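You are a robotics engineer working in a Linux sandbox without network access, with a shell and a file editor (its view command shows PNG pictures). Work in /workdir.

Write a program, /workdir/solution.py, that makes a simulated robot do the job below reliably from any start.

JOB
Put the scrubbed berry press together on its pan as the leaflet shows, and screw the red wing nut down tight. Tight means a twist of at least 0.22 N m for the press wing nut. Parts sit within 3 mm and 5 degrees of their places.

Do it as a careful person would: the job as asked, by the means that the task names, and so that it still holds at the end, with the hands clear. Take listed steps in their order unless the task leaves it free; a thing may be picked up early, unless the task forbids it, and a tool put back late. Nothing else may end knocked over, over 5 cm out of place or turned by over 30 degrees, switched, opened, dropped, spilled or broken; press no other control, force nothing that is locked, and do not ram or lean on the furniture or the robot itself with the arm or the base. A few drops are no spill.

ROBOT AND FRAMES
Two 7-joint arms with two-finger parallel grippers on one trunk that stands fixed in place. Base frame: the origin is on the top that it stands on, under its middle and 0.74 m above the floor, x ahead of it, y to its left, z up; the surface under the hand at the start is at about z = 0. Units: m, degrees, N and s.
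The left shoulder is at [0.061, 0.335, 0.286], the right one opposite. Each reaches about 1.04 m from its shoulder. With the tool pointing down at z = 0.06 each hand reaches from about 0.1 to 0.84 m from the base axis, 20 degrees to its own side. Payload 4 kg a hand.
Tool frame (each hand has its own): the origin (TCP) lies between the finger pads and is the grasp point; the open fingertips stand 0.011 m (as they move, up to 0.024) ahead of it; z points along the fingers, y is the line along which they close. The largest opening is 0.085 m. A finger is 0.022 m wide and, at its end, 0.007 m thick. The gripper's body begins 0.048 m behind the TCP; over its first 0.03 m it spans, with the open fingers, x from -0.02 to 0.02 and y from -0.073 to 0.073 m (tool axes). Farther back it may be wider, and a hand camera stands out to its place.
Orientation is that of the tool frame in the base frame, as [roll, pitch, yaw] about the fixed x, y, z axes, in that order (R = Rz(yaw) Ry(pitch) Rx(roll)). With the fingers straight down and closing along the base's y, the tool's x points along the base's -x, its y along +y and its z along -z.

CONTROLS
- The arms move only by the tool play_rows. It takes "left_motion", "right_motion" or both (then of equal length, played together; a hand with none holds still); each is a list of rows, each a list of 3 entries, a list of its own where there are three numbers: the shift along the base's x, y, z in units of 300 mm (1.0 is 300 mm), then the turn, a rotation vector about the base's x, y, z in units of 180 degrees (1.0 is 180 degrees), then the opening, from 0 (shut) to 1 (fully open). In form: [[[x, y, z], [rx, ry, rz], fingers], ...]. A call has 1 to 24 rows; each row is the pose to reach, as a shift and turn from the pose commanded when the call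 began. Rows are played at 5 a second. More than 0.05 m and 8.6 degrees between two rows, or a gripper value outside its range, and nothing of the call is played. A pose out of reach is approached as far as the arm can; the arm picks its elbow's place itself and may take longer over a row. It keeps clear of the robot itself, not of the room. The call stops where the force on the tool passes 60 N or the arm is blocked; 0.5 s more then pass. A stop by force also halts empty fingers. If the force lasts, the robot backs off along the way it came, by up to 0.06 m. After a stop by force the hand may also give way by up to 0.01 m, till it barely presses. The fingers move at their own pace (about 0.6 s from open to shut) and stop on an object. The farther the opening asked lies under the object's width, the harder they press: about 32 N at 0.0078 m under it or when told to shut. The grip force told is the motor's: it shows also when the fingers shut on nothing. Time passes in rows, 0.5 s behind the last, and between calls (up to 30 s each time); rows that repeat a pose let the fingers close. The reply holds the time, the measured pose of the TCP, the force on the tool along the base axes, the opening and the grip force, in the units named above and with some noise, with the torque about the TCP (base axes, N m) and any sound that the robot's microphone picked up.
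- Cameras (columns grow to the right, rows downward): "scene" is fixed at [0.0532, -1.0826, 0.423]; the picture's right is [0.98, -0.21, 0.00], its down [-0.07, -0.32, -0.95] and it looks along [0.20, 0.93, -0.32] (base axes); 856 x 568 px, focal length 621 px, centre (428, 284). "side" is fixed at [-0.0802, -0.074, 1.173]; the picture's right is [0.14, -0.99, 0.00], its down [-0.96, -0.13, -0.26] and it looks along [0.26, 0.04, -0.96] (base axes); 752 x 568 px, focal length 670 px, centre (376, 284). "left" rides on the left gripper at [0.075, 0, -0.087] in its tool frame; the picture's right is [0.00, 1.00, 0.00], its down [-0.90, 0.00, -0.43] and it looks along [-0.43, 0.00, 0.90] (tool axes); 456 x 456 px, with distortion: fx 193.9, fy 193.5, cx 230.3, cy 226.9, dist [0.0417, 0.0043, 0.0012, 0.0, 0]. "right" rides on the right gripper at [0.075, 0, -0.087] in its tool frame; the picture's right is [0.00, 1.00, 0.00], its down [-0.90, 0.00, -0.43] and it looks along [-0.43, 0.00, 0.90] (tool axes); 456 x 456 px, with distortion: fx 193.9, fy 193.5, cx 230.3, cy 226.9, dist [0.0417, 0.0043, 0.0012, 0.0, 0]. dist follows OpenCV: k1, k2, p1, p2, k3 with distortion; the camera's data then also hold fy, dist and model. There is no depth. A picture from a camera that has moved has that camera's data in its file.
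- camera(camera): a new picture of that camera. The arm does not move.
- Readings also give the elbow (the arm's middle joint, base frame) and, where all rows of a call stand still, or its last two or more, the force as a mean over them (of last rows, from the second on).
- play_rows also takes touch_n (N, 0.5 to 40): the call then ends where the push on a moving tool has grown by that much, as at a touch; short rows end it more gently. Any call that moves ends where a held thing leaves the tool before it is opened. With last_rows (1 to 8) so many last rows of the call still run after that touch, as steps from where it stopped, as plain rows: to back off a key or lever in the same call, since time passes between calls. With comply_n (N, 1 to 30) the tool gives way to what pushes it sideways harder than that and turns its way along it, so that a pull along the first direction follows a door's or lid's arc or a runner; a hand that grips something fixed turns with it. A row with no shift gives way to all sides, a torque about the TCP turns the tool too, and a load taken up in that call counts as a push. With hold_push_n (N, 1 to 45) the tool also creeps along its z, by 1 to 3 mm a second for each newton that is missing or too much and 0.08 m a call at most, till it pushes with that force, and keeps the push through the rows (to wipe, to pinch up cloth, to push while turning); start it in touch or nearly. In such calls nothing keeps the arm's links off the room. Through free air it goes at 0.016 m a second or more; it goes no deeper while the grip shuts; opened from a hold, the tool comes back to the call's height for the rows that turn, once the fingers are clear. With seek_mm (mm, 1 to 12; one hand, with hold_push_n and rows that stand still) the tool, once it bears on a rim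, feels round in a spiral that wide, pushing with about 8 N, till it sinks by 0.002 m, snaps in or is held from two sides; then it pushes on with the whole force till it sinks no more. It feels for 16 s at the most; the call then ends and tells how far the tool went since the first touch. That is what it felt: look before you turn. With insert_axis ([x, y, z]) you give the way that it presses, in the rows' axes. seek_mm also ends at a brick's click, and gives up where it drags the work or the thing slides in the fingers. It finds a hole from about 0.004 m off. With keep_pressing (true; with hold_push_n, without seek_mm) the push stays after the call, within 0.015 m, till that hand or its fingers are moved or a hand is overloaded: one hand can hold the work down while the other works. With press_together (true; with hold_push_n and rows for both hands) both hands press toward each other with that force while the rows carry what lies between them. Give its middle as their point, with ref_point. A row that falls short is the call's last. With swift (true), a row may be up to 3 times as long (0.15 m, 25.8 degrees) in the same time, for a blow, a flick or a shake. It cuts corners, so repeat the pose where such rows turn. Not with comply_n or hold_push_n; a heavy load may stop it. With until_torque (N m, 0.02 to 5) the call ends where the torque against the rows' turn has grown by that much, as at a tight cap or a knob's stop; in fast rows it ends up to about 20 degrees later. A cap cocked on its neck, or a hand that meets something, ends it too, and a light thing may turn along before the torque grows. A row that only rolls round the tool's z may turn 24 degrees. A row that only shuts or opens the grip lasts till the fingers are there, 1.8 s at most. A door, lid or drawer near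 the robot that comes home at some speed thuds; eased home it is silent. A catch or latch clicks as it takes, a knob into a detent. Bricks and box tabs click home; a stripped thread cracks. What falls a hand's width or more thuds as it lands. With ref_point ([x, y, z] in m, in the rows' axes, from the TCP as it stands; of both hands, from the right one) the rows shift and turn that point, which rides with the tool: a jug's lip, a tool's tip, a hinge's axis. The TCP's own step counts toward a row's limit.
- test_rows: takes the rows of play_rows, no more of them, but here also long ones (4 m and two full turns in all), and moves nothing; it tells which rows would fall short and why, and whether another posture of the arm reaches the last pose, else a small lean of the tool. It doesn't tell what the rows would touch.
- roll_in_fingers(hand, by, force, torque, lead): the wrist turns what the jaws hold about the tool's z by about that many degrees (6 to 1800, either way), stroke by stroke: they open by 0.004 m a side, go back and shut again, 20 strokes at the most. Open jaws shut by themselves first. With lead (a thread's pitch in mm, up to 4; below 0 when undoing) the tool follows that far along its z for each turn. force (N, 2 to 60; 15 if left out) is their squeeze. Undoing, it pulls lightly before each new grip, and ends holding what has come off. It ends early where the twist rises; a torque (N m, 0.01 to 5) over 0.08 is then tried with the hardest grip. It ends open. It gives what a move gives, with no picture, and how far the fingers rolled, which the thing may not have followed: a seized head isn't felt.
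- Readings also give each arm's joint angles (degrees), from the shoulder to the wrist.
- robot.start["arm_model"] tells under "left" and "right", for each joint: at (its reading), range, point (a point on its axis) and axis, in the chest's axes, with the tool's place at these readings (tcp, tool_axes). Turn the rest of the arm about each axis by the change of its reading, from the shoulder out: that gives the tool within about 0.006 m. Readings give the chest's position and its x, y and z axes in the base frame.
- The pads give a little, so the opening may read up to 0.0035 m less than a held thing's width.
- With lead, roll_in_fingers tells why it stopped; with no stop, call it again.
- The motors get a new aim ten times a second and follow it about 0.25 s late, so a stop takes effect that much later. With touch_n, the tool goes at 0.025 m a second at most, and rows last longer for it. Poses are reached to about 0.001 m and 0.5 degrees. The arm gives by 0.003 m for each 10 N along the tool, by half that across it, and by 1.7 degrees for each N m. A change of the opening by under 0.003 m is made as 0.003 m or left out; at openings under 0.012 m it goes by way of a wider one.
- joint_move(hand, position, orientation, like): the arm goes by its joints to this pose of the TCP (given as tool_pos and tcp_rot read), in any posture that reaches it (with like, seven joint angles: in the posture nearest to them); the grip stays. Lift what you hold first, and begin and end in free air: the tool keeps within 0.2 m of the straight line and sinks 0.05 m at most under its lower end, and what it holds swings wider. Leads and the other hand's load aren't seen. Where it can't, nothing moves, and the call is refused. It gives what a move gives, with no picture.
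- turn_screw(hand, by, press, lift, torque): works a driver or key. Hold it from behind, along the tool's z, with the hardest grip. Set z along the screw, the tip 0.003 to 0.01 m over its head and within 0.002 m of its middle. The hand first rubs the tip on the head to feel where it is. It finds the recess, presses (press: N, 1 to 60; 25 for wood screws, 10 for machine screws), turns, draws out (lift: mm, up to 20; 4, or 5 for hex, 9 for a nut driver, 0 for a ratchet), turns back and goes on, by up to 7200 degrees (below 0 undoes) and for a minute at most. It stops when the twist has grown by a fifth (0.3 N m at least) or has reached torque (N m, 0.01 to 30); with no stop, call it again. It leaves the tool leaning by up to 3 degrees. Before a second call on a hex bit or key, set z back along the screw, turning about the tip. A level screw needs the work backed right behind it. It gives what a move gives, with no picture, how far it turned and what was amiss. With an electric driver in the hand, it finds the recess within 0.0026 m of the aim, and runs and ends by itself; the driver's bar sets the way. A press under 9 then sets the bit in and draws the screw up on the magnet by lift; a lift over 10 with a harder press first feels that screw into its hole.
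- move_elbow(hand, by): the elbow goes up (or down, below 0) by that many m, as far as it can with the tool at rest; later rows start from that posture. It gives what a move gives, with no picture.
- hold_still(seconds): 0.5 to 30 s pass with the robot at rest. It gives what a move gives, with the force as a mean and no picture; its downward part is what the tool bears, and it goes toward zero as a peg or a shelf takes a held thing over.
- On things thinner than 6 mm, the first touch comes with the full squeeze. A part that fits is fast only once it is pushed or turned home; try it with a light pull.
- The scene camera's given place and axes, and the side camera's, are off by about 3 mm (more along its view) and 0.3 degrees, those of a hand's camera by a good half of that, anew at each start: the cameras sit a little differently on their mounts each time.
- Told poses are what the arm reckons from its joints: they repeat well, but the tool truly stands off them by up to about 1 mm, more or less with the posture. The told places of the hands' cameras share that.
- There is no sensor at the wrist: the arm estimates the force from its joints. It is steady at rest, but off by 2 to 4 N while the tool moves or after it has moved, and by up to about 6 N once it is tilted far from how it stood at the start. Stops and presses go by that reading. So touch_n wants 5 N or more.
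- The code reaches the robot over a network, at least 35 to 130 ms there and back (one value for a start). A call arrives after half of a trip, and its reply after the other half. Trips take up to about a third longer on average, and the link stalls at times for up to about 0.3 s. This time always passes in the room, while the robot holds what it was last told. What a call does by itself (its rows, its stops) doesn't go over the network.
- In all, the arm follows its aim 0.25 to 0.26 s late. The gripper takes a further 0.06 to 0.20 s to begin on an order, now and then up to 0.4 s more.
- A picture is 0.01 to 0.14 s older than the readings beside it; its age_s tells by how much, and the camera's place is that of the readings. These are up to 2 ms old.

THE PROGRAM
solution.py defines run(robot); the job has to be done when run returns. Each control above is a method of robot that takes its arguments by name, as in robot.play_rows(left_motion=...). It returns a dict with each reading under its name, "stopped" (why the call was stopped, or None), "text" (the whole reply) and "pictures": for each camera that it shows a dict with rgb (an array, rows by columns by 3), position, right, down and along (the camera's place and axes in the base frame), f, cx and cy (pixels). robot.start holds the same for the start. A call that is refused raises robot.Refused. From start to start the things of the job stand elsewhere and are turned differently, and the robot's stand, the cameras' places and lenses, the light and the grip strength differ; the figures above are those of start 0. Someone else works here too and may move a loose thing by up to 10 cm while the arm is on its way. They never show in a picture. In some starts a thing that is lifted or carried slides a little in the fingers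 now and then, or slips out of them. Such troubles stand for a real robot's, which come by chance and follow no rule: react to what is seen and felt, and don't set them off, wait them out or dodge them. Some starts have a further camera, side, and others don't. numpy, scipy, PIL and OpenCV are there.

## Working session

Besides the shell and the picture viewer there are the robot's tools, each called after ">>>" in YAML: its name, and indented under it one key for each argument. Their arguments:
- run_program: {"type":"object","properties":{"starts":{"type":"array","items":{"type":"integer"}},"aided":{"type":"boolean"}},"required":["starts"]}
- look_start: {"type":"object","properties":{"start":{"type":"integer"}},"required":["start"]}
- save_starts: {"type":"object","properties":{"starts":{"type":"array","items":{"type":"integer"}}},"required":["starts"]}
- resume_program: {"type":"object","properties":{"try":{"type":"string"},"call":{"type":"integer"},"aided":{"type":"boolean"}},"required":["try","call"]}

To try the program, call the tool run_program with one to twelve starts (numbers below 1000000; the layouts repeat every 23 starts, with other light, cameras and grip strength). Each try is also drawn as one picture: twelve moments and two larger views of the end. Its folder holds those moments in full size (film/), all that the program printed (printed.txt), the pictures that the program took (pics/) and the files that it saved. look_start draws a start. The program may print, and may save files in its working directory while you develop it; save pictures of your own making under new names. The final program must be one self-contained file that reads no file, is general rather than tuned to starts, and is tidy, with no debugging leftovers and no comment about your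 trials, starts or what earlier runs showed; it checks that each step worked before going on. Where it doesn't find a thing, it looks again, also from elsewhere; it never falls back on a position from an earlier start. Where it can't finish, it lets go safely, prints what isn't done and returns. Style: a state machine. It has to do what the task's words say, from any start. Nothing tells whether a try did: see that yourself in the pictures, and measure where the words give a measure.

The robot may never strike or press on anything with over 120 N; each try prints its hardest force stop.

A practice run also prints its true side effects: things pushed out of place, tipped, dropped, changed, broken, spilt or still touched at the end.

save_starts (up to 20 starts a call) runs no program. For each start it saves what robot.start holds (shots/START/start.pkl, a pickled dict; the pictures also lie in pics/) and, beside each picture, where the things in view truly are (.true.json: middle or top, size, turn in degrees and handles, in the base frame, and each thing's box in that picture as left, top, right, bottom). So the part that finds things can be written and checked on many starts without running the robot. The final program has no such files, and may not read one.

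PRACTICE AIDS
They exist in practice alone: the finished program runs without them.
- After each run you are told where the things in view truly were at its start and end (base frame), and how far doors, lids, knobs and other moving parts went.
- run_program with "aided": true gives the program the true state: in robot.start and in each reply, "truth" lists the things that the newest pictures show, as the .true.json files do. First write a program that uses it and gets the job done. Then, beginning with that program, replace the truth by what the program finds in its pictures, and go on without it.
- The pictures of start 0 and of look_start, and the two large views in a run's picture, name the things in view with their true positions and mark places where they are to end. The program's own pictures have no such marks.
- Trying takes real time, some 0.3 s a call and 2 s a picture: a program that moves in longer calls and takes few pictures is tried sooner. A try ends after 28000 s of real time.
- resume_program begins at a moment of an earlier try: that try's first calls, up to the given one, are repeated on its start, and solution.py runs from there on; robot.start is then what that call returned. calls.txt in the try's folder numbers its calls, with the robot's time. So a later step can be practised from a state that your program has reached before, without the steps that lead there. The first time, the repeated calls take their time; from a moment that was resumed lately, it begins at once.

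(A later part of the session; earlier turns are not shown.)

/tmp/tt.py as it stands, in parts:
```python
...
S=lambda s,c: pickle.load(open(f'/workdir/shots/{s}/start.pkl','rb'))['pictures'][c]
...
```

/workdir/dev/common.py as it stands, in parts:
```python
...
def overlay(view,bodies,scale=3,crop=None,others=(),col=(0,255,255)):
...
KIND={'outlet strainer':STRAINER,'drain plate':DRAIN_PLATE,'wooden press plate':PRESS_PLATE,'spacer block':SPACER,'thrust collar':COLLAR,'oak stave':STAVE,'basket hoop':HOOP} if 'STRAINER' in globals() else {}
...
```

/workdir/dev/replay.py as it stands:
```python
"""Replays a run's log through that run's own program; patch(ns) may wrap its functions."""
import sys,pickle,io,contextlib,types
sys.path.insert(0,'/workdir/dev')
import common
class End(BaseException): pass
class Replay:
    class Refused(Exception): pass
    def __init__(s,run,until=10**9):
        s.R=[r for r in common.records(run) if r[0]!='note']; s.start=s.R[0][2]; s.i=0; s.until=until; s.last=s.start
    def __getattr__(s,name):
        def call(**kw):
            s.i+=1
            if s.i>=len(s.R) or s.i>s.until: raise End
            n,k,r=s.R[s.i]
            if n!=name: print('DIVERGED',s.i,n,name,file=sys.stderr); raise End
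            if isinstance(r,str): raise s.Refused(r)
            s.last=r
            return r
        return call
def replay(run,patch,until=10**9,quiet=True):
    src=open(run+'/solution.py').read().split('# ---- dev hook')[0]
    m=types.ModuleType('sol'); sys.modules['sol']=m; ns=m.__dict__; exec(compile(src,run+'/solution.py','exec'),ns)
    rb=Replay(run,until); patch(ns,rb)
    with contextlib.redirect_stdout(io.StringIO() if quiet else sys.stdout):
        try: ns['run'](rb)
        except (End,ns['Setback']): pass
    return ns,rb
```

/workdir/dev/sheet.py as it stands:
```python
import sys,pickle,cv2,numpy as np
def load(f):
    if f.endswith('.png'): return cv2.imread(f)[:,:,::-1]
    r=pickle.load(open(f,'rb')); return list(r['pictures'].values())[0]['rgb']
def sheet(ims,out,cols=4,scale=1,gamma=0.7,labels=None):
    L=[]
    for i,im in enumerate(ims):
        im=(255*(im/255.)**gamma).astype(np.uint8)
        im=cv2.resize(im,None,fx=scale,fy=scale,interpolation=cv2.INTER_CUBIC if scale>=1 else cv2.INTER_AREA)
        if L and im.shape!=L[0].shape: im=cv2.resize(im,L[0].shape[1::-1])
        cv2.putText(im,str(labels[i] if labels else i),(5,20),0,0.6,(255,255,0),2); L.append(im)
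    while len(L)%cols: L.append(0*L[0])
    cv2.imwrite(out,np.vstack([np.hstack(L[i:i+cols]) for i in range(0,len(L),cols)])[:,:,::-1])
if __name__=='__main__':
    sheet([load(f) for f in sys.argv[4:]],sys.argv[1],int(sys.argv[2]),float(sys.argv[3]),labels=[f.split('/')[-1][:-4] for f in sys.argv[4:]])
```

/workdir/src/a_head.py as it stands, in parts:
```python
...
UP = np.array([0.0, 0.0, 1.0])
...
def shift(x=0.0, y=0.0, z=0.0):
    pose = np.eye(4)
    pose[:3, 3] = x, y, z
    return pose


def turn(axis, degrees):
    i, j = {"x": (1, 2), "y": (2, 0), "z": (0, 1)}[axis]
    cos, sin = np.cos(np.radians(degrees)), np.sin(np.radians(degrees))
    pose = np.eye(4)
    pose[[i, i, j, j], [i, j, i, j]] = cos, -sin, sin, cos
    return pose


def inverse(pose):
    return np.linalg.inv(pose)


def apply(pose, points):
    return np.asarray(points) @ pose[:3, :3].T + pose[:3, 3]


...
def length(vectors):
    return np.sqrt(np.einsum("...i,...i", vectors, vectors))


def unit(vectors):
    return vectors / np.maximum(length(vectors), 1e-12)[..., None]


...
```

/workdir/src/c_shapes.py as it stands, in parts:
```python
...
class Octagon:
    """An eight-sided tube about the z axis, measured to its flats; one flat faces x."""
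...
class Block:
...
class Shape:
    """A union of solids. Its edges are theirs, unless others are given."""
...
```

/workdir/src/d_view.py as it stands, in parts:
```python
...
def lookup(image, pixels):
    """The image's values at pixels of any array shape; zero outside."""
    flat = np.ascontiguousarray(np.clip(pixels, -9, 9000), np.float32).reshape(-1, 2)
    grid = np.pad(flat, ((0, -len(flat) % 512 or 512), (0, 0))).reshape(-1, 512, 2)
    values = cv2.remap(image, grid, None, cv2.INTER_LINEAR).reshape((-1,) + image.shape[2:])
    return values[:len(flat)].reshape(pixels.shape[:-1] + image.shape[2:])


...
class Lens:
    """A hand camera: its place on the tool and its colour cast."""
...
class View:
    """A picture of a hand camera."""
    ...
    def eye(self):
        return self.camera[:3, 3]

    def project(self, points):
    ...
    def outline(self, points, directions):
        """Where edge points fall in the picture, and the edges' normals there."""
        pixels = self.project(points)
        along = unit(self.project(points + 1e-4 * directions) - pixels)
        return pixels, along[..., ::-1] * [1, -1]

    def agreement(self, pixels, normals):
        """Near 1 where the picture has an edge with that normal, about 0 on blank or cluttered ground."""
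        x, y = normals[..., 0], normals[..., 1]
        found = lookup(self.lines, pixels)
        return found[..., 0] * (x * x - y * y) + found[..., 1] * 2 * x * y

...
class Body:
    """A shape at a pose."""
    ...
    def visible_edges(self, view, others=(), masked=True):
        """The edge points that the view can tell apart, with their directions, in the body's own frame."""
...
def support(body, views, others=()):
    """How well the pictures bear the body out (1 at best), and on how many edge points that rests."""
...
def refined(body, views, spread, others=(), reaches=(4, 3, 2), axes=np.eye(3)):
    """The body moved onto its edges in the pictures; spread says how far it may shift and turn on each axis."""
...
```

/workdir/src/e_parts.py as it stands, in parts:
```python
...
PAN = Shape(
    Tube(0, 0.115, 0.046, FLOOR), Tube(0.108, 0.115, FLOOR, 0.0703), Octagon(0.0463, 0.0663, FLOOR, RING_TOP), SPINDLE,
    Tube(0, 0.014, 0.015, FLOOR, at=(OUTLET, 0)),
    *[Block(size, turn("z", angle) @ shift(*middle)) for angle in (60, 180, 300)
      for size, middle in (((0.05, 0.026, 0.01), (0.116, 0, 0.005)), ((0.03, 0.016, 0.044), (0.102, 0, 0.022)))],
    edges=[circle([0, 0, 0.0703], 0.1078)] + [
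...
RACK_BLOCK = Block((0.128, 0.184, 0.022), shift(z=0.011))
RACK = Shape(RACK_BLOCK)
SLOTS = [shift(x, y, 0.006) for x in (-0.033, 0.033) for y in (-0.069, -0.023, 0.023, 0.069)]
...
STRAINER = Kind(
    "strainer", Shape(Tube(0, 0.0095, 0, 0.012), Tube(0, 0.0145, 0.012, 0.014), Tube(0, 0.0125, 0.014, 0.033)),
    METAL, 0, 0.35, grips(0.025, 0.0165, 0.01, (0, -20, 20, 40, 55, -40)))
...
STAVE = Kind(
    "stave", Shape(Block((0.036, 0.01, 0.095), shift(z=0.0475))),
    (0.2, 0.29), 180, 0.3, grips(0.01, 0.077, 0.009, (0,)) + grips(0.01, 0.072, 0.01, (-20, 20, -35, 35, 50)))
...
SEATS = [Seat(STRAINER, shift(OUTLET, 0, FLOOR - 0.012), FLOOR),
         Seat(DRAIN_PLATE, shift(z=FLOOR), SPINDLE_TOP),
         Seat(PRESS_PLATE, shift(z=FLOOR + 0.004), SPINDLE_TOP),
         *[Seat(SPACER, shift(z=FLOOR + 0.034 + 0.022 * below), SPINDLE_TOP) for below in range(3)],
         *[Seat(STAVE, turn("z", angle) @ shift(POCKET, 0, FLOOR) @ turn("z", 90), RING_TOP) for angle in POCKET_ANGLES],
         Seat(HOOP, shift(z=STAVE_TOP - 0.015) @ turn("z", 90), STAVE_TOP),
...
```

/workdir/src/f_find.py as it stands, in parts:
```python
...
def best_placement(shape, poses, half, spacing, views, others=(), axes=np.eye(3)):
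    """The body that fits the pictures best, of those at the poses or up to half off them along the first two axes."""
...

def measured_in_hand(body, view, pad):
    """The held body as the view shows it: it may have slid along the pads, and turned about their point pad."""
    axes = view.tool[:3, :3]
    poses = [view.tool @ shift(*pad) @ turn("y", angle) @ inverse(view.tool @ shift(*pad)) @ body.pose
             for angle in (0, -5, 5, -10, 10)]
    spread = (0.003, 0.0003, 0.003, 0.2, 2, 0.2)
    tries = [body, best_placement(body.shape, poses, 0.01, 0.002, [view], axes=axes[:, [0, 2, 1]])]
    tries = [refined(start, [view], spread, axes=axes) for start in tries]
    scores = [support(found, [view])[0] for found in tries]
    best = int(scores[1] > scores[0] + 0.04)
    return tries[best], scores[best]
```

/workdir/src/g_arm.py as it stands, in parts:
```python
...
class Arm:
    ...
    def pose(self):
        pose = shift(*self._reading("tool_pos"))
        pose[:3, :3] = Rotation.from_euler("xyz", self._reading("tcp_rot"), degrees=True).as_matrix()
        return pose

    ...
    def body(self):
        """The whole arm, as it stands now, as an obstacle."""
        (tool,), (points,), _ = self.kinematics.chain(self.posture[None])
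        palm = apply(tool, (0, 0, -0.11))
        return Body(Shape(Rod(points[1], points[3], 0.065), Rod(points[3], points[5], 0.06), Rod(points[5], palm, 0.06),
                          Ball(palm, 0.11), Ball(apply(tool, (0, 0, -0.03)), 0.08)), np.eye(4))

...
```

```bash
cd /workdir; cat > dev/collect.py <<'E'
"""collect.py RUN... -> v/cases_RUN.pkl: the pictures of sight() and measure() with their priors and the truth"""
from replay import *
for run in sys.argv[1:]:
    C=[]
    def patch(ns,rb):
        Job=ns['Job']; S={}
        vi=ns['View'].__init__
        def init(s,picture,lens,tool,opening): vi(s,picture,lens,tool,opening); s.raw=(picture,lens.mount.copy(),lens.cast.copy(),tool,opening); S['v']=s
        ns['View'].__init__=init
        def scene(j): return dict(pan=j.world.pan.pose,rack=j.rack.pose,things=[(p.kind.name,p.pose.copy(),p.seat is not None) for p in j.parts if p in j.world.things and p is not j.task.part])
        g=Job.grasp
        def grasp(j):
            S['clean']=True; out=g(j); S['hold']=j.task.hold.copy(); return out
        Job.grasp=grasp
        ins=Job.insert
        def insert(j): S['clean']=False; return ins(j)
        Job.insert=insert
        m=Job.measure
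        def measure(j):
            out=m(j); C.append(dict(what='hand',i=rb.i,kind=j.task.part.kind.name,hold=S['hold'],clean=S['clean'],raw=S['v'].raw,truth=rb.last.get('truth'),width=j.task.grip.width,**scene(j))); return out
        Job.measure=measure
        si=Job.sight
        def sight(j,part,view):
            C.append(dict(what='sight' if S.get('st')!='check' else 'check',i=rb.i,kind=part.kind.name,prior=part.pose.copy(),raw=view.raw,truth=rb.last.get('truth'),**scene(j))); return si(j,part,view)
        Job.sight=sight
        ch=Job.check
        def check(j): S['st']='check'; out=ch(j); S['st']=None; return out
        Job.check=check
    replay(run,patch)
    pickle.dump(C,open('/workdir/v/cases_%s.pkl'%run.split('/')[-1],'wb')); print(run,len(C),flush=True)
E
cat >> dev/common.py <<'E'
KINDS={s.kind.name:s.kind for s in SEATS}
def cases(what,kind=None,runs='*'):
    for f in sorted(glob.glob(f'/workdir/v/cases_{runs}.pkl')):
        for c in pickle.load(open(f,'rb')):
            if c['what']==what and kind in(None,c['kind']):
                p,m,cast,tool,op=c['raw']; c['view']=View(p,Lens(m,cast),tool,op); c['id']=f"{f.split('cases_')[1][:-4].replace('_start','/')}@{c['i']}"
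                c['others']=[Body(PAN,c['pan']),Body(RACK,c['rack'])]+[Body(KINDS[k].shape,p) for k,p,_ in c['things']]
                yield c
def err(c,body,within=0.03):
    T=[t for t in c['truth'] or () if KIND[t['name']].name==c['kind']]
    if not T: return None
    t=min(T,key=lambda t:length(np.array(t['centre'])-body.middle)); e=body.middle-t['centre']
    return (e,t['tilt']) if length(e)<within else None
E
(python3 dev/collect.py runs/013_start{0,1,3,4} runs/012_start{0,4} & python3 dev/collect.py runs/013_start{5,10,13,20} runs/012_start{10,20}; wait) 2>&1 | tail -14; du -sh v
```

```text
      ^^^^^^^^^
AttributeError: type object 'Job' has no attribute 'grasp'
runs/013_start20 104
Traceback (most recent call last):
  File "/workdir/dev/collect.py", line 29, in <module>
    replay(run,patch)
    ~~~~~~^^^^^^^^^^^
  File "/workdir/dev/replay.py", line 23, in replay
    rb=Replay(run,until); patch(ns,rb)
                          ~~~~~^^^^^^^
  File "/workdir/dev/collect.py", line 11, in patch
    g=Job.grasp
      ^^^^^^^^^
AttributeError: type object 'Job' has no attribute 'grasp'
404M	v
```

```bash
cd /workdir; ls -la v/*.pkl; df -h /workdir | tail -1; python3 - <<'E'
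import re
s=open('src/f_find.py').read()
i=s.index('def measured_in_hand')
s=s[:i]+'''def slid(body, view):
    """The held body as the view shows it: it may have slid down between the pads."""
    edges = body.visible_edges(view)
    points = apply(body.pose, edges[:, :3])
    pixels, normals = view.outline(points, edges[:, 3:] @ body.pose[:3, :3].T)
    telling = np.minimum(((view.project(points - 0.001 * UP) - pixels) * normals).sum(axis=1) ** 2, 0.25)
    drops = np.arange(-0.001, 0.016, 0.0005)
    pixels = view.project(points - drops[:, None, None] * UP)
    weights = telling * lookup(view.clear, pixels)
    scores = (view.agreement(pixels, normals) * weights).sum(axis=1) / (weights.sum(axis=1) + 0.3)
    best = (scores - 0.12 * np.minimum(np.abs(drops) / 0.003, 1)).argmax()
    return Body(body.shape, shift(z=-drops[best]) @ body.pose), scores[best]
'''
open('src/f_find.py','w').write(s)
E
cat > dev/t3.py <<'E'
from common import *
for c in cases('hand'):
    if not c['clean']: continue
    v=c['view']; b=Body(KINDS[c['kind']].shape,v.tool@inverse(c['hold'])); f,s=slid(b,v)
    e0,e1=err(c,b),err(c,f)
    A=np.column_stack([unit(v.tool[:3,0]*[1,1,0]),v.tool[:3,1],UP])
    if e0 is None: print(c['id'],c['kind'],round((b.pose-f.pose)[2,3]*1e3,1),round(s,2)); continue
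    d=(b.pose-f.pose)[2,3]*1e3
    if abs(d)>1.2 or abs(e1[0][2])>0.0016 or s<0.4: print(c['id'],c['kind'],'drop',round(d,1),round(s,2),'err0',(e0[0]@A*1e3).round(1),'err1',(e1[0]@A*1e3).round(1),e0[1])
E
python3 dev/t3.py
```

```text
-rw-r--r-- 1 agent agent 67398892 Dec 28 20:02 v/cases_013_start0.pkl
-rw-r--r-- 1 agent agent  1889986 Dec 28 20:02 v/cases_013_start1.pkl
-rw-r--r-- 1 agent agent 51021633 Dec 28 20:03 v/cases_013_start10.pkl
-rw-r--r-- 1 agent agent 41573283 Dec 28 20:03 v/cases_013_start13.pkl
-rw-r--r-- 1 agent agent 65508901 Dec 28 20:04 v/cases_013_start20.pkl
-rw-r--r-- 1 agent agent 30864752 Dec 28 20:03 v/cases_013_start3.pkl
-rw-r--r-- 1 agent agent 66768465 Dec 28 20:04 v/cases_013_start4.pkl
-rw-r--r-- 1 agent agent 70547151 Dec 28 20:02 v/cases_013_start5.pkl
/dev/vda        252G  3.3G   78G   4% /
013/0@54 strainer drop 0.0 0.57 err0 [-0.7 -0.5 -1.7] err1 [-0.7 -0.5 -1.7] 0
013/0@238 stave drop 6.0 0.7 err0 [-0.1 -0.8  7. ] err1 [-0.1 -0.8  1. ] 0
013/0@240 stave drop 6.0 0.74 err0 [ 0.8 -0.7  6.4] err1 [ 0.8 -0.7  0.4] 2
013/0@420 stave drop 0.0 0.15 err0 [-11.3  -0.1 -15.4] err1 [-11.3  -0.1 -15.4] 44Traceback (most recent call last):
  File "/workdir/dev/t3.py", line 9, in <module>
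    if abs(d)>1.2 or abs(e1[0][2])>0.0016 or s<0.4: print(c['id'],c['kind'],'drop',round(d,1),round(s,2),'err0',(e0[0]@A*1e3).round(1),'err1',(e1[0]@A*1e3).round(1),e0[1])
                                                                                                                                               ~~^^^
TypeError: 'NoneType' object is not subscriptable
```

```bash
cd /workdir; sed -i 's/e0,e1=err(c,b),err(c,f)/e0,e1=err(c,b),err(c,f,0.05)/' dev/t3.py; python3 dev/t3.py 2>&1 | cut -c1-130
```

```text
013/0@54 strainer drop 0.0 0.57 err0 [-0.7 -0.5 -1.7] err1 [-0.7 -0.5 -1.7] 0
013/0@238 stave drop 6.0 0.7 err0 [-0.1 -0.8  7. ] err1 [-0.1 -0.8  1. ] 0
013/0@240 stave drop 6.0 0.74 err0 [ 0.8 -0.7  6.4] err1 [ 0.8 -0.7  0.4] 2
013/0@420 stave drop 0.0 0.15 err0 [-11.3  -0.1 -15.4] err1 [-11.3  -0.1 -15.4] 44
013/0@424 stave drop 1.5 0.41 err0 [-16.5  -0.2 -24.3] err1 [-16.5  -0.2 -25.8] 69
013/0@453 hoop drop -1.0 0.65 err0 [-1.6  0.3  0.8] err1 [-1.6  0.3  1.8] 1
013/0@508 wing nut 0.0 0.69
013/0@511 wing nut 0.0 0.72
013/10@278 stave drop 3.5 0.69 err0 [-3.7 -0.7  0.1] err1 [-3.7 -0.7 -3.4] 0
013/10@282 stave drop 2.5 0.75 err0 [-3.2 -0.7  0.2] err1 [-3.2 -0.7 -2.3] 1
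013/10@329 stave drop 1.5 0.24 err0 [-0.7 -0.5 -0. ] err1 [-0.7 -0.5 -1.5] 0
013/10@384 stave drop 1.5 0.33 err0 [-0.4 -0.  -0.2] err1 [-0.4 -0.  -1.7] 0
013/13@225 stave drop 3.0 0.74 err0 [ 1.5 -0.7  3.2] err1 [ 1.5 -0.7  0.2] 0
013/13@229 stave drop 3.0 0.76 err0 [ 1.6 -0.6  2.7] err1 [ 1.6 -0.6 -0.3] 0
013/13@253 stave drop 5.5 0.73 err0 [-4.5 -0.4 -0.2] err1 [-4.5 -0.4 -5.7] 1
013/13@257 stave drop 4.0 0.76 err0 [-3.8 -0.6  0.8] err1 [-3.8 -0.6 -3.2] 10
013/13@281 stave drop 6.5 0.81 err0 [-3.3 -0.4  2.2] err1 [-3.3 -0.4 -4.3] 1
013/13@285 stave drop 7.0 0.71 err0 [-3.5 -0.6  2.3] err1 [-3.5 -0.6 -4.7] 0
013/13@311 stave drop 3.5 0.46 err0 [-3.   0.7  0.3] err1 [-3.   0.8 -3.2] 0
013/13@315 stave drop 4.0 0.75 err0 [-2.3  1.2 -0.3] err1 [-2.3  1.2 -4.3] 7
013/20@50 strainer drop 1.0 0.65 err0 [-3.6 -0.6 -1.3] err1 [-3.6 -0.6 -2.3] 0
013/20@54 strainer drop 0.0 0.5 err0 [-3.7  0.3 -2.5] err1 [-3.7  0.3 -2.5] 5
013/20@365 stave drop 0.5 0.34 err0 [-1.1 -1.3  0.1] err1 [-1.1 -1.3 -0.4] 0
013/20@476 wing nut 0.0 0.68
013/20@479 wing nut 0.0 0.71
013/3@202 stave drop 1.5 0.69 err0 [-1.6 -0.3 -0.3] err1 [-1.6 -0.3 -1.8] 0
013/3@206 stave drop 1.5 0.59 err0 [-0.7  0.6  0.2] err1 [-0.7  0.6 -1.3] 1
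013/4@204 stave drop 6.0 0.4 err0 [ 3.1  0.1 -0.3] err1 [ 3.1  0.1 -6.3] 0
013/4@208 stave drop 5.5 0.48 err0 [ 2.9 -0.  -0.3] err1 [ 2.9 -0.  -5.8] 1
013/4@412 stave drop 1.0 0.39 err0 [-0.8  0.1  0.3] err1 [-0.8  0.1 -0.7] 0
013/4@493 wing nut 0.0 0.71
013/4@495 wing nut 0.0 0.72
013/5@56 strainer drop 0.0 0.57 err0 [-0.4 -0.6 -1.7] err1 [-0.4 -0.6 -1.7] 1
013/5@448 stave drop -0.5 0.29 err0 [ 1.8 -0.3 -0.1] err1 [ 1.8 -0.3  0.4] 0
013/5@561 wing nut 0.5 0.72
013/5@564 wing nut 0.5 0.7
```

```bash
cd /workdir; cat > dev/t2.py <<'E'
from common import *
ims=[];lab=[]
for c in list(cases('sight','strainer'))+list(cases('check','strainer')):
    t=next(t for t in c['truth'] if 'strainer' in t['name'])
    b=Body(STRAINER.shape,shift(*t['centre'])@shift(z=-0.018))
    if len(ims)<24 and (c['what']=='check' or len(ims)<18):
        im=overlay(c['view'],[b],4,66,c['others']); ims.append(im); lab.append(c['id'][4:])
sheet(ims,'v/o.png',6,1,0.8,lab)
E
python3 dev/t2.py
```

```text
(no output)
```

View /workdir/v/o.png

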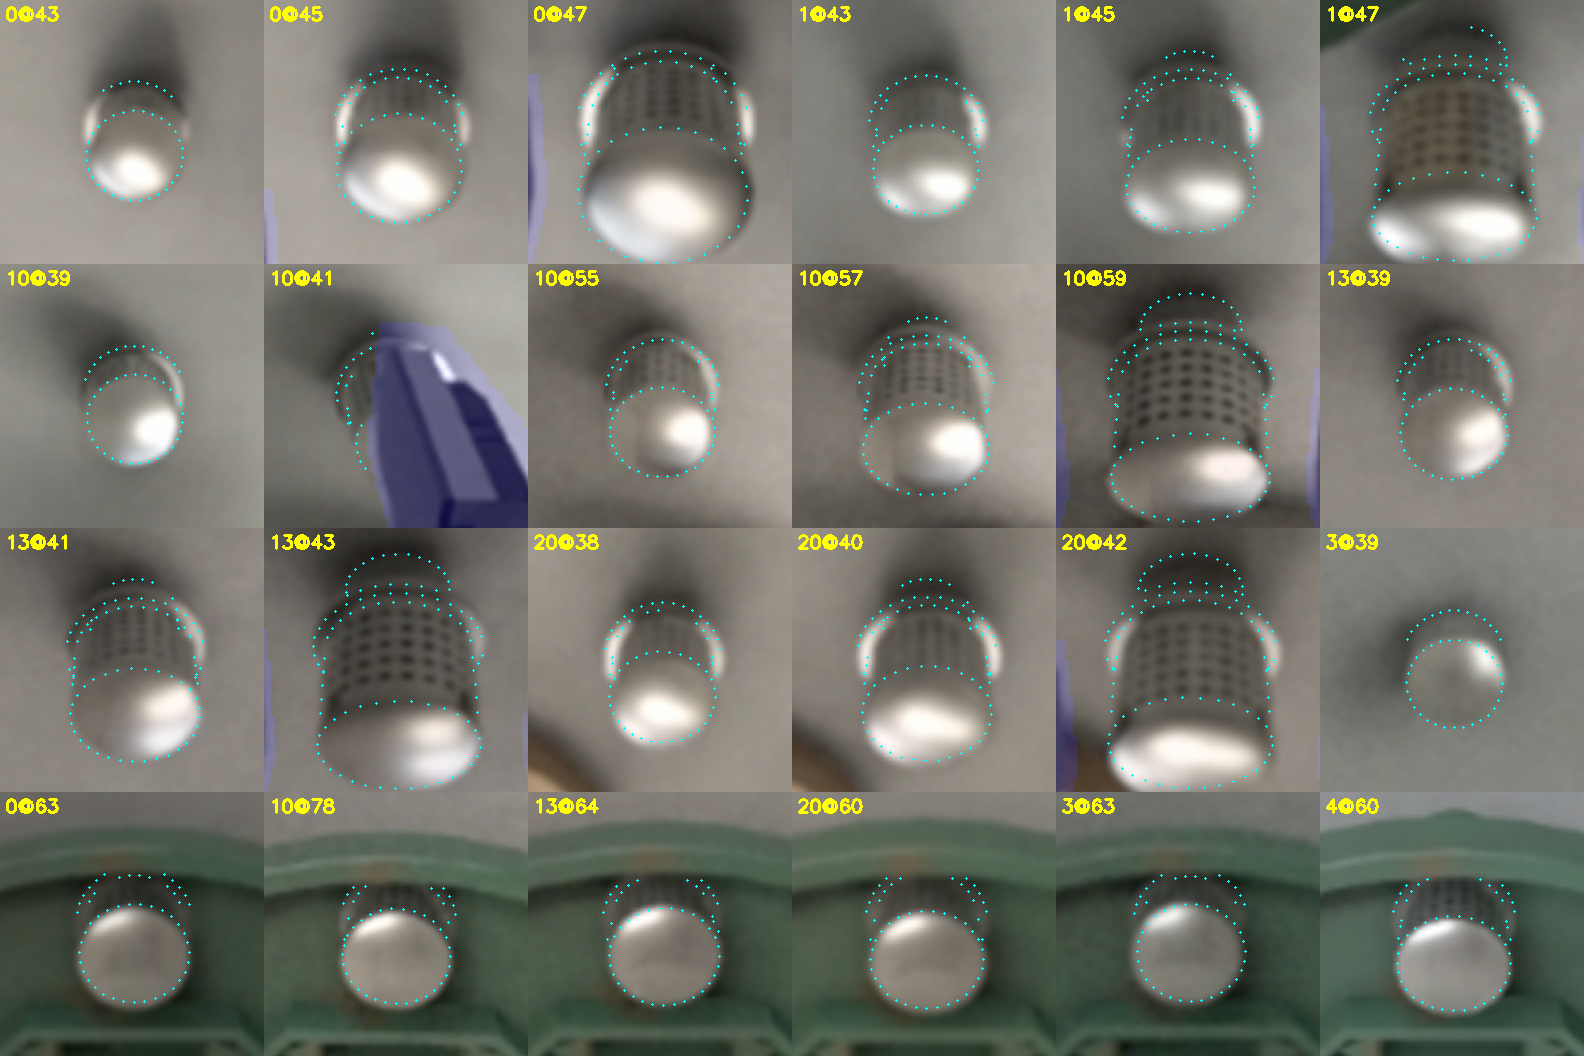

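```bash
cd /workdir; cat > dev/t4.py <<'E'
from common import *
SB=lambda slot:Block((0.036, 0.01, 0.095), slot @ shift(z=0.0475))
def rack_shape(filled,w=0.038,t=0.012):
    return Shape(RACK_BLOCK,*[SB(s) if f else Block((w,t,0),s@shift(z=0.016)) for s,f in zip(SLOTS,filled)])
def reloc(body,views,others,turning):
    f=best_placement(body.shape,[body.pose],0.003,0.001,views,others)
    return refined(f,views,(0.002,0.002,0,0,0,turning),others,reaches=(3,2))
group=[];last=None;E=[]
for c in cases('sight',sys.argv[1]):
    key=c['id'].split('@')[0]
    if last and (last['id'].split('@')[0]!=key or c['i']-last['i']>3): group=[]
    if not group: prior=c['prior']
    group.append(c['view']); last=c; K=KINDS[c['kind']]; t0=time.time()
    if K is STAVE:
        poses=[p for k,p,s in c['things'] if k=='stave']+[c['prior']]
        filled=[any(length((c['rack']@s-p)[:3,3])<0.007 for p in poses) for s in SLOTS]
        me=min(SLOTS,key=lambda s:length((c['rack']@s-c['prior'])[:3,3]))
        others=[o for o in c['others'] if o.shape is not RACK and not(o.shape is STAVE.shape and length(o.middle-c['rack'][:3,3])<.1)]
        R=reloc(Body(rack_shape(filled),c['rack']),group if len(sys.argv)>2 else group[-1:],others,1); f=Body(K.shape,R.pose@me); sr=support(R,group[-1:],others)[0]
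    else:
        f=reloc(Body(K.shape,prior),group if len(sys.argv)>2 else group[-1:],c['others'],3*bool(K.period)); prior=f.pose; sr=0
    e=err(c,f); s=support(f,group[-1:],c['others'])[0]
    if e is None or length(e[0][:2])>0.0015 or s<K.sure+.05: print(c['id'],len(group),round(s,2),round(sr,2),e and (e[0]@f.pose[:3,:3]*1e3).round(1),e and e[1])
    if e is not None and e[1]<2: E.append([len(group),*(e[0]@f.pose[:3,:3]*1e3),s,time.time()-t0])
E=np.array(E)
for n in (1,2,3): print(n,(E[:,0]==n).sum(),'rms',np.sqrt((E[E[:,0]==n,1:3]**2).mean(0)).round(2),'max',abs(E[E[:,0]==n,1:3]).max(0).round(1),'smin',E[E[:,0]==n,4].min().round(2),E[:,5].mean().round(2))
E
(python3 dev/t4.py stave > v/a.txt & python3 dev/t4.py stave j > v/b.txt; wait); cat v/a.txt v/b.txt; python3 dev/t4.py strainer; python3 dev/t4.py strainer j
```

```text
013/10@214 1 0.71 0.73 [ 0.2  1.5 -0.5] 0
013/10@216 2 0.73 0.75 [ 0.4  1.8 -0.5] 0
013/10@243 3 0.82 0.74 [-0.4  1.5 -0.5] 0
013/10@402 1 0.25 0.63 [-0.5  1.7 -0.5] 0
1 47 rms [0.44 0.6 ] max [1.1 1.7] smin 0.25 0.56
2 46 rms [0.51 0.54] max [1.3 1.8] smin 0.51 0.56
3 46 rms [0.53 0.53] max [1.2 1.5] smin 0.64 0.56
013/10@214 1 0.71 0.73 [ 0.2  1.5 -0.5] 0
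013/10@216 2 0.74 0.76 [ 0.2  1.6 -0.5] 0
013/10@402 1 0.25 0.63 [-0.5  1.7 -0.5] 0
1 47 rms [0.44 0.6 ] max [1.1 1.7] smin 0.25 0.67
2 46 rms [0.45 0.53] max [1.2 1.6] smin 0.5 0.67
3 46 rms [0.47 0.52] max [1.2 1.4] smin 0.63 0.67
013/1@47 3 0.58 0 [-2.6 -1.5 -1.5] 0
013/10@41 2 0.02 0 None None
013/13@43 3 0.57 0 [ 1.5 -0.4 -1.5] 0
013/20@38 1 0.58 0 [-1.2 -1.7 -1.5] 0
013/20@40 2 0.51 0 [-2.4 -2.7 -1.5] 0
013/20@42 3 0.57 0 [-3.6 -2.6 -1.5] 0
1 9 rms [0.77 0.79] max [1.2 1.7] smin 0.46 0.02
2 8 rms [1.12 1.09] max [2.4 2.7] smin 0.47 0.02
3 8 rms [1.72 1.14] max [3.6 2.6] smin 0.55 0.02
013/10@41 2 -0.07 0 None None
013/20@38 1 0.58 0 [-1.2 -1.7 -1.5] 0
013/20@40 2 0.53 0 [-1.  -1.4 -1.5] 0
013/20@42 3 0.52 0 [-1.4 -1.6 -1.5] 0
1 9 rms [0.77 0.79] max [1.2 1.7] smin 0.46 0.04
2 8 rms [0.8 0.7] max [1.  1.4] smin 0.47 0.04
3 8 rms [0.87 0.73] max [1.4 1.6] smin 0.51 0.04
```

```bash
cd /workdir; cat > dev/t5.py <<'E'
from common import *
C=list(cases('sight','hoop'))+list(cases('check','hoop'))
def mk(fi,fo,ft,si,lw,lt,lx): return Shape(Octagon(fi,fo,0.017,ft),Octagon(si,fo,0,0.017),*[Block((lt,lw,0.044-ft),shift(x,0,(0.044+ft)/2)) for x in(-lx,lx)])
p=np.array([.053,.065,.019,.062,.03,.004,.063])
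P=[]
for c in C:
    t=next(t for t in c['truth'] if 'hoop' in t['name']); P.append(shift(*t['centre'])@turn('z',t['yaw'])@shift(z=-.022))
    print(c['id'],t['centre'],t['size'],t['yaw'],t['tilt'])
def score(p): S=mk(*p); return np.mean([support(Body(S,T),[c['view']],c['others'])[0] for c,T in zip(C,P)])
for it in range(2):
    P=[refined(Body(mk(*p),T),[c['view']],(.001,.001,0,0,0,1),c['others']).pose for c,T in zip(C,P)]
    for k in range(7):
        ds=np.array([-1.5,-1,-.5,0,.5,1,1.5])*1e-3; sc=[score(p+np.eye(7)[k]*d) for d in ds]; p[k]+=ds[np.argmax(sc)]
    print(p,max(sc))
sheet([overlay(c['view'],[Body(mk(*p),T)],3,260,c['others']) for c,T in list(zip(C,P))[1::4][:4]],'v/o.png',2,1,0.8)
E
python3 dev/t5.py
```

```text
013/0@439 [0.286, 0.307, 0.022] [0.13, 0.13, 0.044] -79.0 0
013/0@441 [0.286, 0.307, 0.022] [0.13, 0.13, 0.044] -79.0 0
013/0@443 [0.286, 0.307, 0.022] [0.13, 0.13, 0.044] -79.0 0
013/20@408 [0.418, 0.62, 0.022] [0.13, 0.13, 0.044] -35.0 0
013/20@410 [0.418, 0.62, 0.022] [0.13, 0.13, 0.044] -35.0 0
013/20@412 [0.418, 0.62, 0.022] [0.13, 0.13, 0.044] -35.0 0
013/4@428 [0.202, 0.58, 0.022] [0.13, 0.13, 0.044] -35.0 0
013/4@430 [0.202, 0.58, 0.022] [0.13, 0.13, 0.044] -35.0 0
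013/4@432 [0.202, 0.58, 0.022] [0.13, 0.13, 0.044] -35.0 0
013/5@493 [0.207, 0.549, 0.022] [0.13, 0.13, 0.044] 119.0 0
013/5@495 [0.207, 0.549, 0.022] [0.13, 0.13, 0.044] 119.0 0
013/5@497 [0.207, 0.549, 0.022] [0.13, 0.13, 0.044] 119.0 0
013/0@463 [0.319, -0.129, 0.164] [0.13, 0.13, 0.044] 89.0 13
013/20@431 [0.315, 0.176, 0.155] [0.13, 0.13, 0.044] -90.0 0
013/4@452 [0.31, 0.177, 0.161] [0.13, 0.13, 0.044] -88.0 5
013/5@518 [0.315, 0.074, 0.155] [0.13, 0.13, 0.044] 90.0 0
[0.054  0.065  0.0205 0.0635 0.0285 0.003  0.063 ] 0.7738361501004599
[0.054  0.0645 0.021  0.0645 0.0275 0.002  0.063 ] 0.7910623065769984
```

View /workdir/v/o.png

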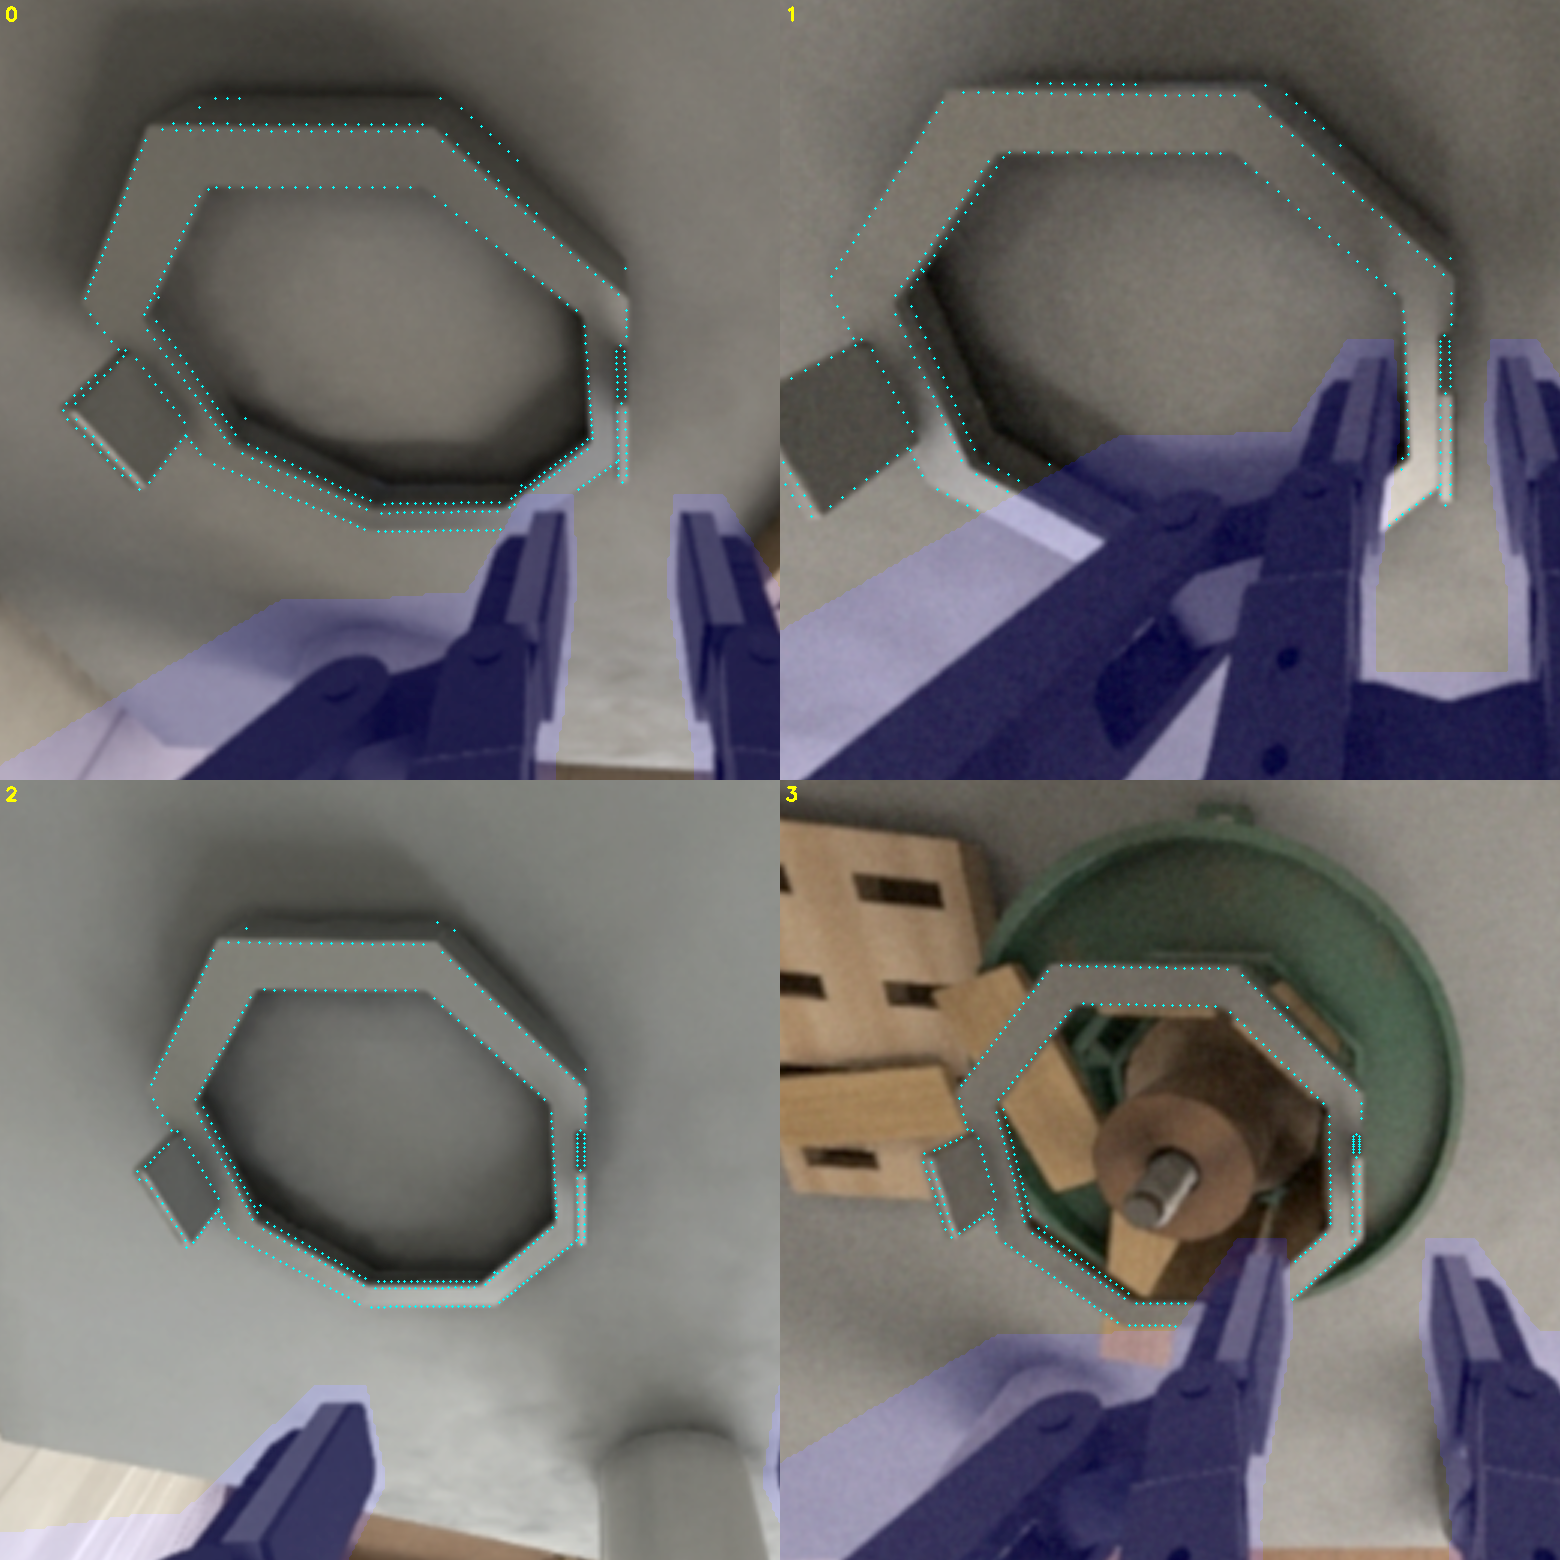

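```bash
cd /workdir; grep -E '^   #(49[6-9]|50[0-3]|509|51[0-7]) ' runs/013_start5/printed.txt | cut -c1-230; echo; grep -E '^   #(20[4-9]|21[0-8]) ' runs/013_start5/printed.txt | cut -c1-230; echo;  grep -E '^   #(42[3-9]) ' runs/013_start20/printed.txt | cut -c1-230
```

```text
   #496 972.5s(1035) play_ l 10 {'touch_n': 8.0} [0.24, 0.4947, 0.0471] [-180.0, 20.0, 27.1] F [-0.3, 0.7, 1.9] T [0.04, -0.27, -0.03] w 0.0237 0.0 q [-37, 34, 1, 125, 5, 40, 7]   
   #497 camera {'camera': 'left'} 
   #498 974.4s(1037) play_ l 3  [0.2402, 0.4948, 0.0482] [-179.9, 20.0, 27.1] F [-0.9, 2.3, 1.9] T [-0.16, -0.24, 0.03] w 0.0037 38.4 q [-37, 34, 1, 125, 5, 40, 7]   
   #499 976.0s(1039) play_ l 5  [0.2395, 0.4943, 0.0883] [179.9, 19.9, 27.0] F [-0.1, 1.8, -1.7] T [-0.15, -0.1, -0.11] w 0.0037 38.4 q [-38, 28, 1, 124, 5, 48, 8]   
   #500 977.9s(1041) play_ l 6  [0.2395, 0.4943, 0.3104] [179.9, 20.0, 27.1] F [-0.3, 2.5, -1.0] T [-0.33, -0.26, -0.07] w 0.0037 38.4 q [-37, 7, 2, 102, 4, 91, 11]   
   #501 980.5s(1044) joint l 0 {'like': [2, 16, 1, 90, -5, 92, -14]} [0.3844, 0.2953, 0.3113] [-180.0, 17.8, 13.8] F [0.2, 0.8, -1.2] T [-0.11, 0.01, -0.13] w 0.0037 37.9 q [2, 16, 0, 90, -5, 92, -15]   
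   #502 983.0s(1046) joint l 0 {'like': [41, 25, 0, 77, -13, 93, -40]} [0.3187, 0.0113, 0.3101] [-179.9, 19.7, -0.2] F [-0.2, 1.3, -1.5] T [0.0, -0.06, -0.03] w 0.0037 38.3 q [41, 25, 0, 77, -13, 93, -40]   
   #503 984.1s(1047) play_ l 3  [0.3187, 0.0119, 0.2381] [179.9, 20.1, -0.2] F [0.5, 0.1, -0.6] T [0.07, -0.05, -0.04] w 0.0037 38.2 q [40, 28, -1, 86, -13, 82, -37]   
   #509 990.2s(1055) play_ l 4  [0.317, 0.0121, 0.2055] [180.0, 20.2, 0.2] F [-0.7, 0.7, 0.1] T [-0.13, -0.16, -0.01] w 0.0037 38.5 q [40, 30, -1, 90, -13, 76, -36]   
   #510 991.6s(1056) play_ l 4  [0.3168, 0.013, 0.2049] [179.8, 20.2, -0.4] F [0.0, 1.5, 0.2] T [-0.19, -0.17, 0.01] w 0.0037 37.5 q [40, 30, -1, 90, -13, 76, -36]   
   #511 992.9s(1057) play_ l 4  [0.3174, 0.0114, 0.2046] [179.6, 19.7, 0.0] F [-0.1, 0.7, 0.4] T [-0.07, -0.15, -0.1] w 0.0037 38.4 q [40, 30, -1, 90, -13, 75, -36]   
   #512 994.7s(1059) play_ l 6 {'touch_n': 8.0} [0.318, 0.0116, 0.1896] [180.0, 20.3, 0.0] F [-1.1, 1.2, 1.6] T [0.06, -0.16, 0.03] w 0.0037 38.0 q [40, 31, -1, 91, -13, 74, -36] stopped in row 6 (left hand): the force on the tool
   #513 999.3s(1065) play_ l 2 {'hold_push_n': 8.0, 'seek_mm': 4, 'insert_axis': [0, 0, -1]} [0.3162, 0.0102, 0.1809] [-179.1, 14.9, -0.4] F [-1.0, 1.3, 2.4] T [-0.1, -0.09, -0.2] w 0.0037 37.6 q [44, 29, 0, 94, -10, 68, -39] stop
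   #514 1000.3s(1066) play_ l 2 {'touch_n': 8.0} [0.3166, 0.0095, 0.1807] [-178.9, 14.9, -0.3] F [-2.0, 0.6, 8.8] T [0.09, -0.08, -0.14] w 0.0037 38.4 q [44, 29, 0, 94, -10, 69, -39]   
   #515 1002.5s(1069) play_ l 3  [0.3165, 0.0096, 0.1809] [-179.0, 15.0, -0.3] F [-1.2, 0.6, 0.7] T [-0.01, -0.16, -0.09] w 0.0118 0.0 q [44, 29, 0, 94, -10, 69, -39]   
   #516 1004.1s(1070) play_ l 5  [0.3163, 0.0106, 0.2161] [-179.1, 14.9, -0.3] F [-0.3, 1.8, 0.3] T [-0.02, -0.24, -0.22] w 0.0118 0.0 q [44, 27, 0, 91, -10, 74, -40]   
   #517 1005.1s(1070) play_ l 2  [0.3161, 0.0107, 0.246] [-179.1, 14.9, -0.4] F [0.2, 0.2, 0.2] T [0.25, -0.16, -0.33] w 0.034 0.0 q [44, 25, 0, 88, -10, 79, -41]   

   #204 380.4s(442) play_ l 3  [0.47, 0.2428, 0.1072] [179.9, -0.1, 86.8] F [-0.4, 0.0, 0.3] T [0.07, -0.16, -0.03] w 0.01 41.5 q [13, 30, 2, 108, -1, 42, -98]   
   #205 381.9s(444) play_ l 5  [0.4711, 0.2429, 0.1475] [179.8, 0.0, 88.3] F [-1.6, 0.9, -0.2] T [-0.13, -0.3, -0.23] w 0.01 42.0 q [14, 26, 2, 106, -1, 48, -99]   
   #206 383.5s(445) play_ l 5  [0.4699, 0.2428, 0.3105] [179.9, -0.1, 88.3] F [-1.3, 0.1, -0.8] T [0.05, -0.01, -0.16] w 0.01 41.7 q [13, 15, 2, 88, 0, 77, -100]   
   #207 386.4s(448) joint l 0 {'like': [52, 3, 0, 103, 0, 74, -142]} [0.2577, 0.074, 0.31] [-179.8, 0.2, 89.7] F [-0.5, -0.2, -0.6] T [0.1, 0.01, -0.03] w 0.01 42.2 q [46, 3, -6, 103, 0, 74, -142]   
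   #208 387.8s(450) play_ l 4  [0.2579, 0.0748, 0.2097] [-179.9, 0.2, 89.9] F [0.2, 0.3, -0.6] T [0.08, 0.02, 0.03] w 0.01 41.7 q [51, 9, -1, 116, 0, 54, -142]   
   #209 camera {'camera': 'left'} 
   #210 389.5s(452) play_ l 5  [0.2585, 0.0734, 0.1877] [179.5, -0.7, 90.0] F [-0.5, 0.4, 0.4] T [0.14, -0.17, 0.11] w 0.01 42.1 q [52, 12, -1, 118, 1, 50, -144]   
   #211 390.9s(453) play_ l 4  [0.2589, 0.0746, 0.1885] [180.0, -0.8, 90.0] F [0.2, 0.1, 0.8] T [0.01, 0.03, -0.04] w 0.01 41.8 q [51, 12, -1, 118, 1, 51, -143]   
   #212 392.2s(455) play_ l 4  [0.2584, 0.0737, 0.1879] [179.6, -0.8, 89.5] F [-0.8, -0.4, 0.1] T [0.17, -0.08, 0.11] w 0.01 41.6 q [52, 12, -1, 118, 1, 51, -143]   
   #213 camera {'camera': 'left'} 
   #214 393.8s(457) play_ l 4  [0.2587, 0.0732, 0.1768] [-179.9, -1.3, 90.0] F [-1.0, -0.4, -0.1] T [0.36, -0.15, -0.01] w 0.01 41.9 q [52, 13, -1, 118, 1, 49, -144]   
   #215 395.7s(458) play_ l 6 {'touch_n': 8.0} [0.2592, 0.0727, 0.1565] [180.0, -1.3, 90.0] F [-1.1, -0.4, 1.9] T [0.17, -0.12, 0.15] w 0.01 41.6 q [52, 16, -1, 120, 1, 45, -144] stopped in row 6 (left hand): the force on the tool
   #216 397.2s(459) play_ l 3  [0.2592, 0.0726, 0.1564] [180.0, -1.3, 90.0] F [-1.0, -0.6, 0.9] T [0.14, -0.14, 0.13] w 0.0178 0.0 q [52, 16, -1, 120, 1, 45, -144]   
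   #217 398.8s(460) play_ l 5  [0.2592, 0.0727, 0.1967] [180.0, -1.3, 90.0] F [-0.5, 0.9, -0.8] T [0.0, -0.16, -0.06] w 0.0178 0.1 q [52, 11, -1, 116, 1, 53, -144]   
   #218 399.7s(461) play_ l 2  [0.2593, 0.0728, 0.2268] [180.0, -1.3, 90.0] F [-0.4, 0.0, -0.3] T [0.1, -0.13, 0.05] w 0.0396 0.0 q [52, 9, -1, 113, 1, 59, -143]   

   #423 camera {'camera': 'left'} 
   #424 754.7s(815) play_ l 4  [0.3143, 0.1132, 0.2021] [-180.0, -1.2, -0.4] F [-2.2, 0.4, -2.4] T [-0.12, -0.25, 0.1] w 0.0036 40.0 q [-2, 18, -54, 115, 19, 55, -60]   
   #425 756.1s(816) play_ l 4  [0.3146, 0.113, 0.2013] [179.7, -0.7, 0.1] F [-0.9, 0.8, -2.1] T [-0.11, -0.01, 0.14] w 0.0036 40.1 q [-2, 18, -53, 115, 18, 55, -60]   
   #426 757.5s(818) play_ l 4  [0.3144, 0.1134, 0.2015] [-179.9, -1.0, 0.1] F [0.9, 0.5, -0.7] T [-0.01, 0.04, 0.34] w 0.0036 40.2 q [-2, 18, -53, 115, 18, 55, -61]   
   #427 759.5s(820) play_ l 6 {'touch_n': 8.0} [0.3149, 0.1133, 0.1794] [-179.9, -1.0, 0.1] F [-1.3, 0.5, 1.2] T [-0.2, -0.1, 0.04] w 0.0036 39.8 q [1, 20, -51, 117, 21, 51, -63] stopped in row 6 (left hand): the force on the tool
   #428 761.0s(821) play_ l 3  [0.3148, 0.1132, 0.1793] [-179.9, -0.9, 0.1] F [-1.6, 0.7, 0.6] T [-0.17, -0.21, 0.02] w 0.0119 0.0 q [1, 20, -51, 117, 21, 51, -63]   
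   #429 762.6s(822) play_ l 5  [0.3145, 0.1133, 0.2194] [180.0, -1.1, 0.1] F [-0.4, 0.8, -0.2] T [0.02, -0.22, 0.01] w 0.0119 0.0 q [-3, 16, -53, 113, 16, 58, -58]   
```

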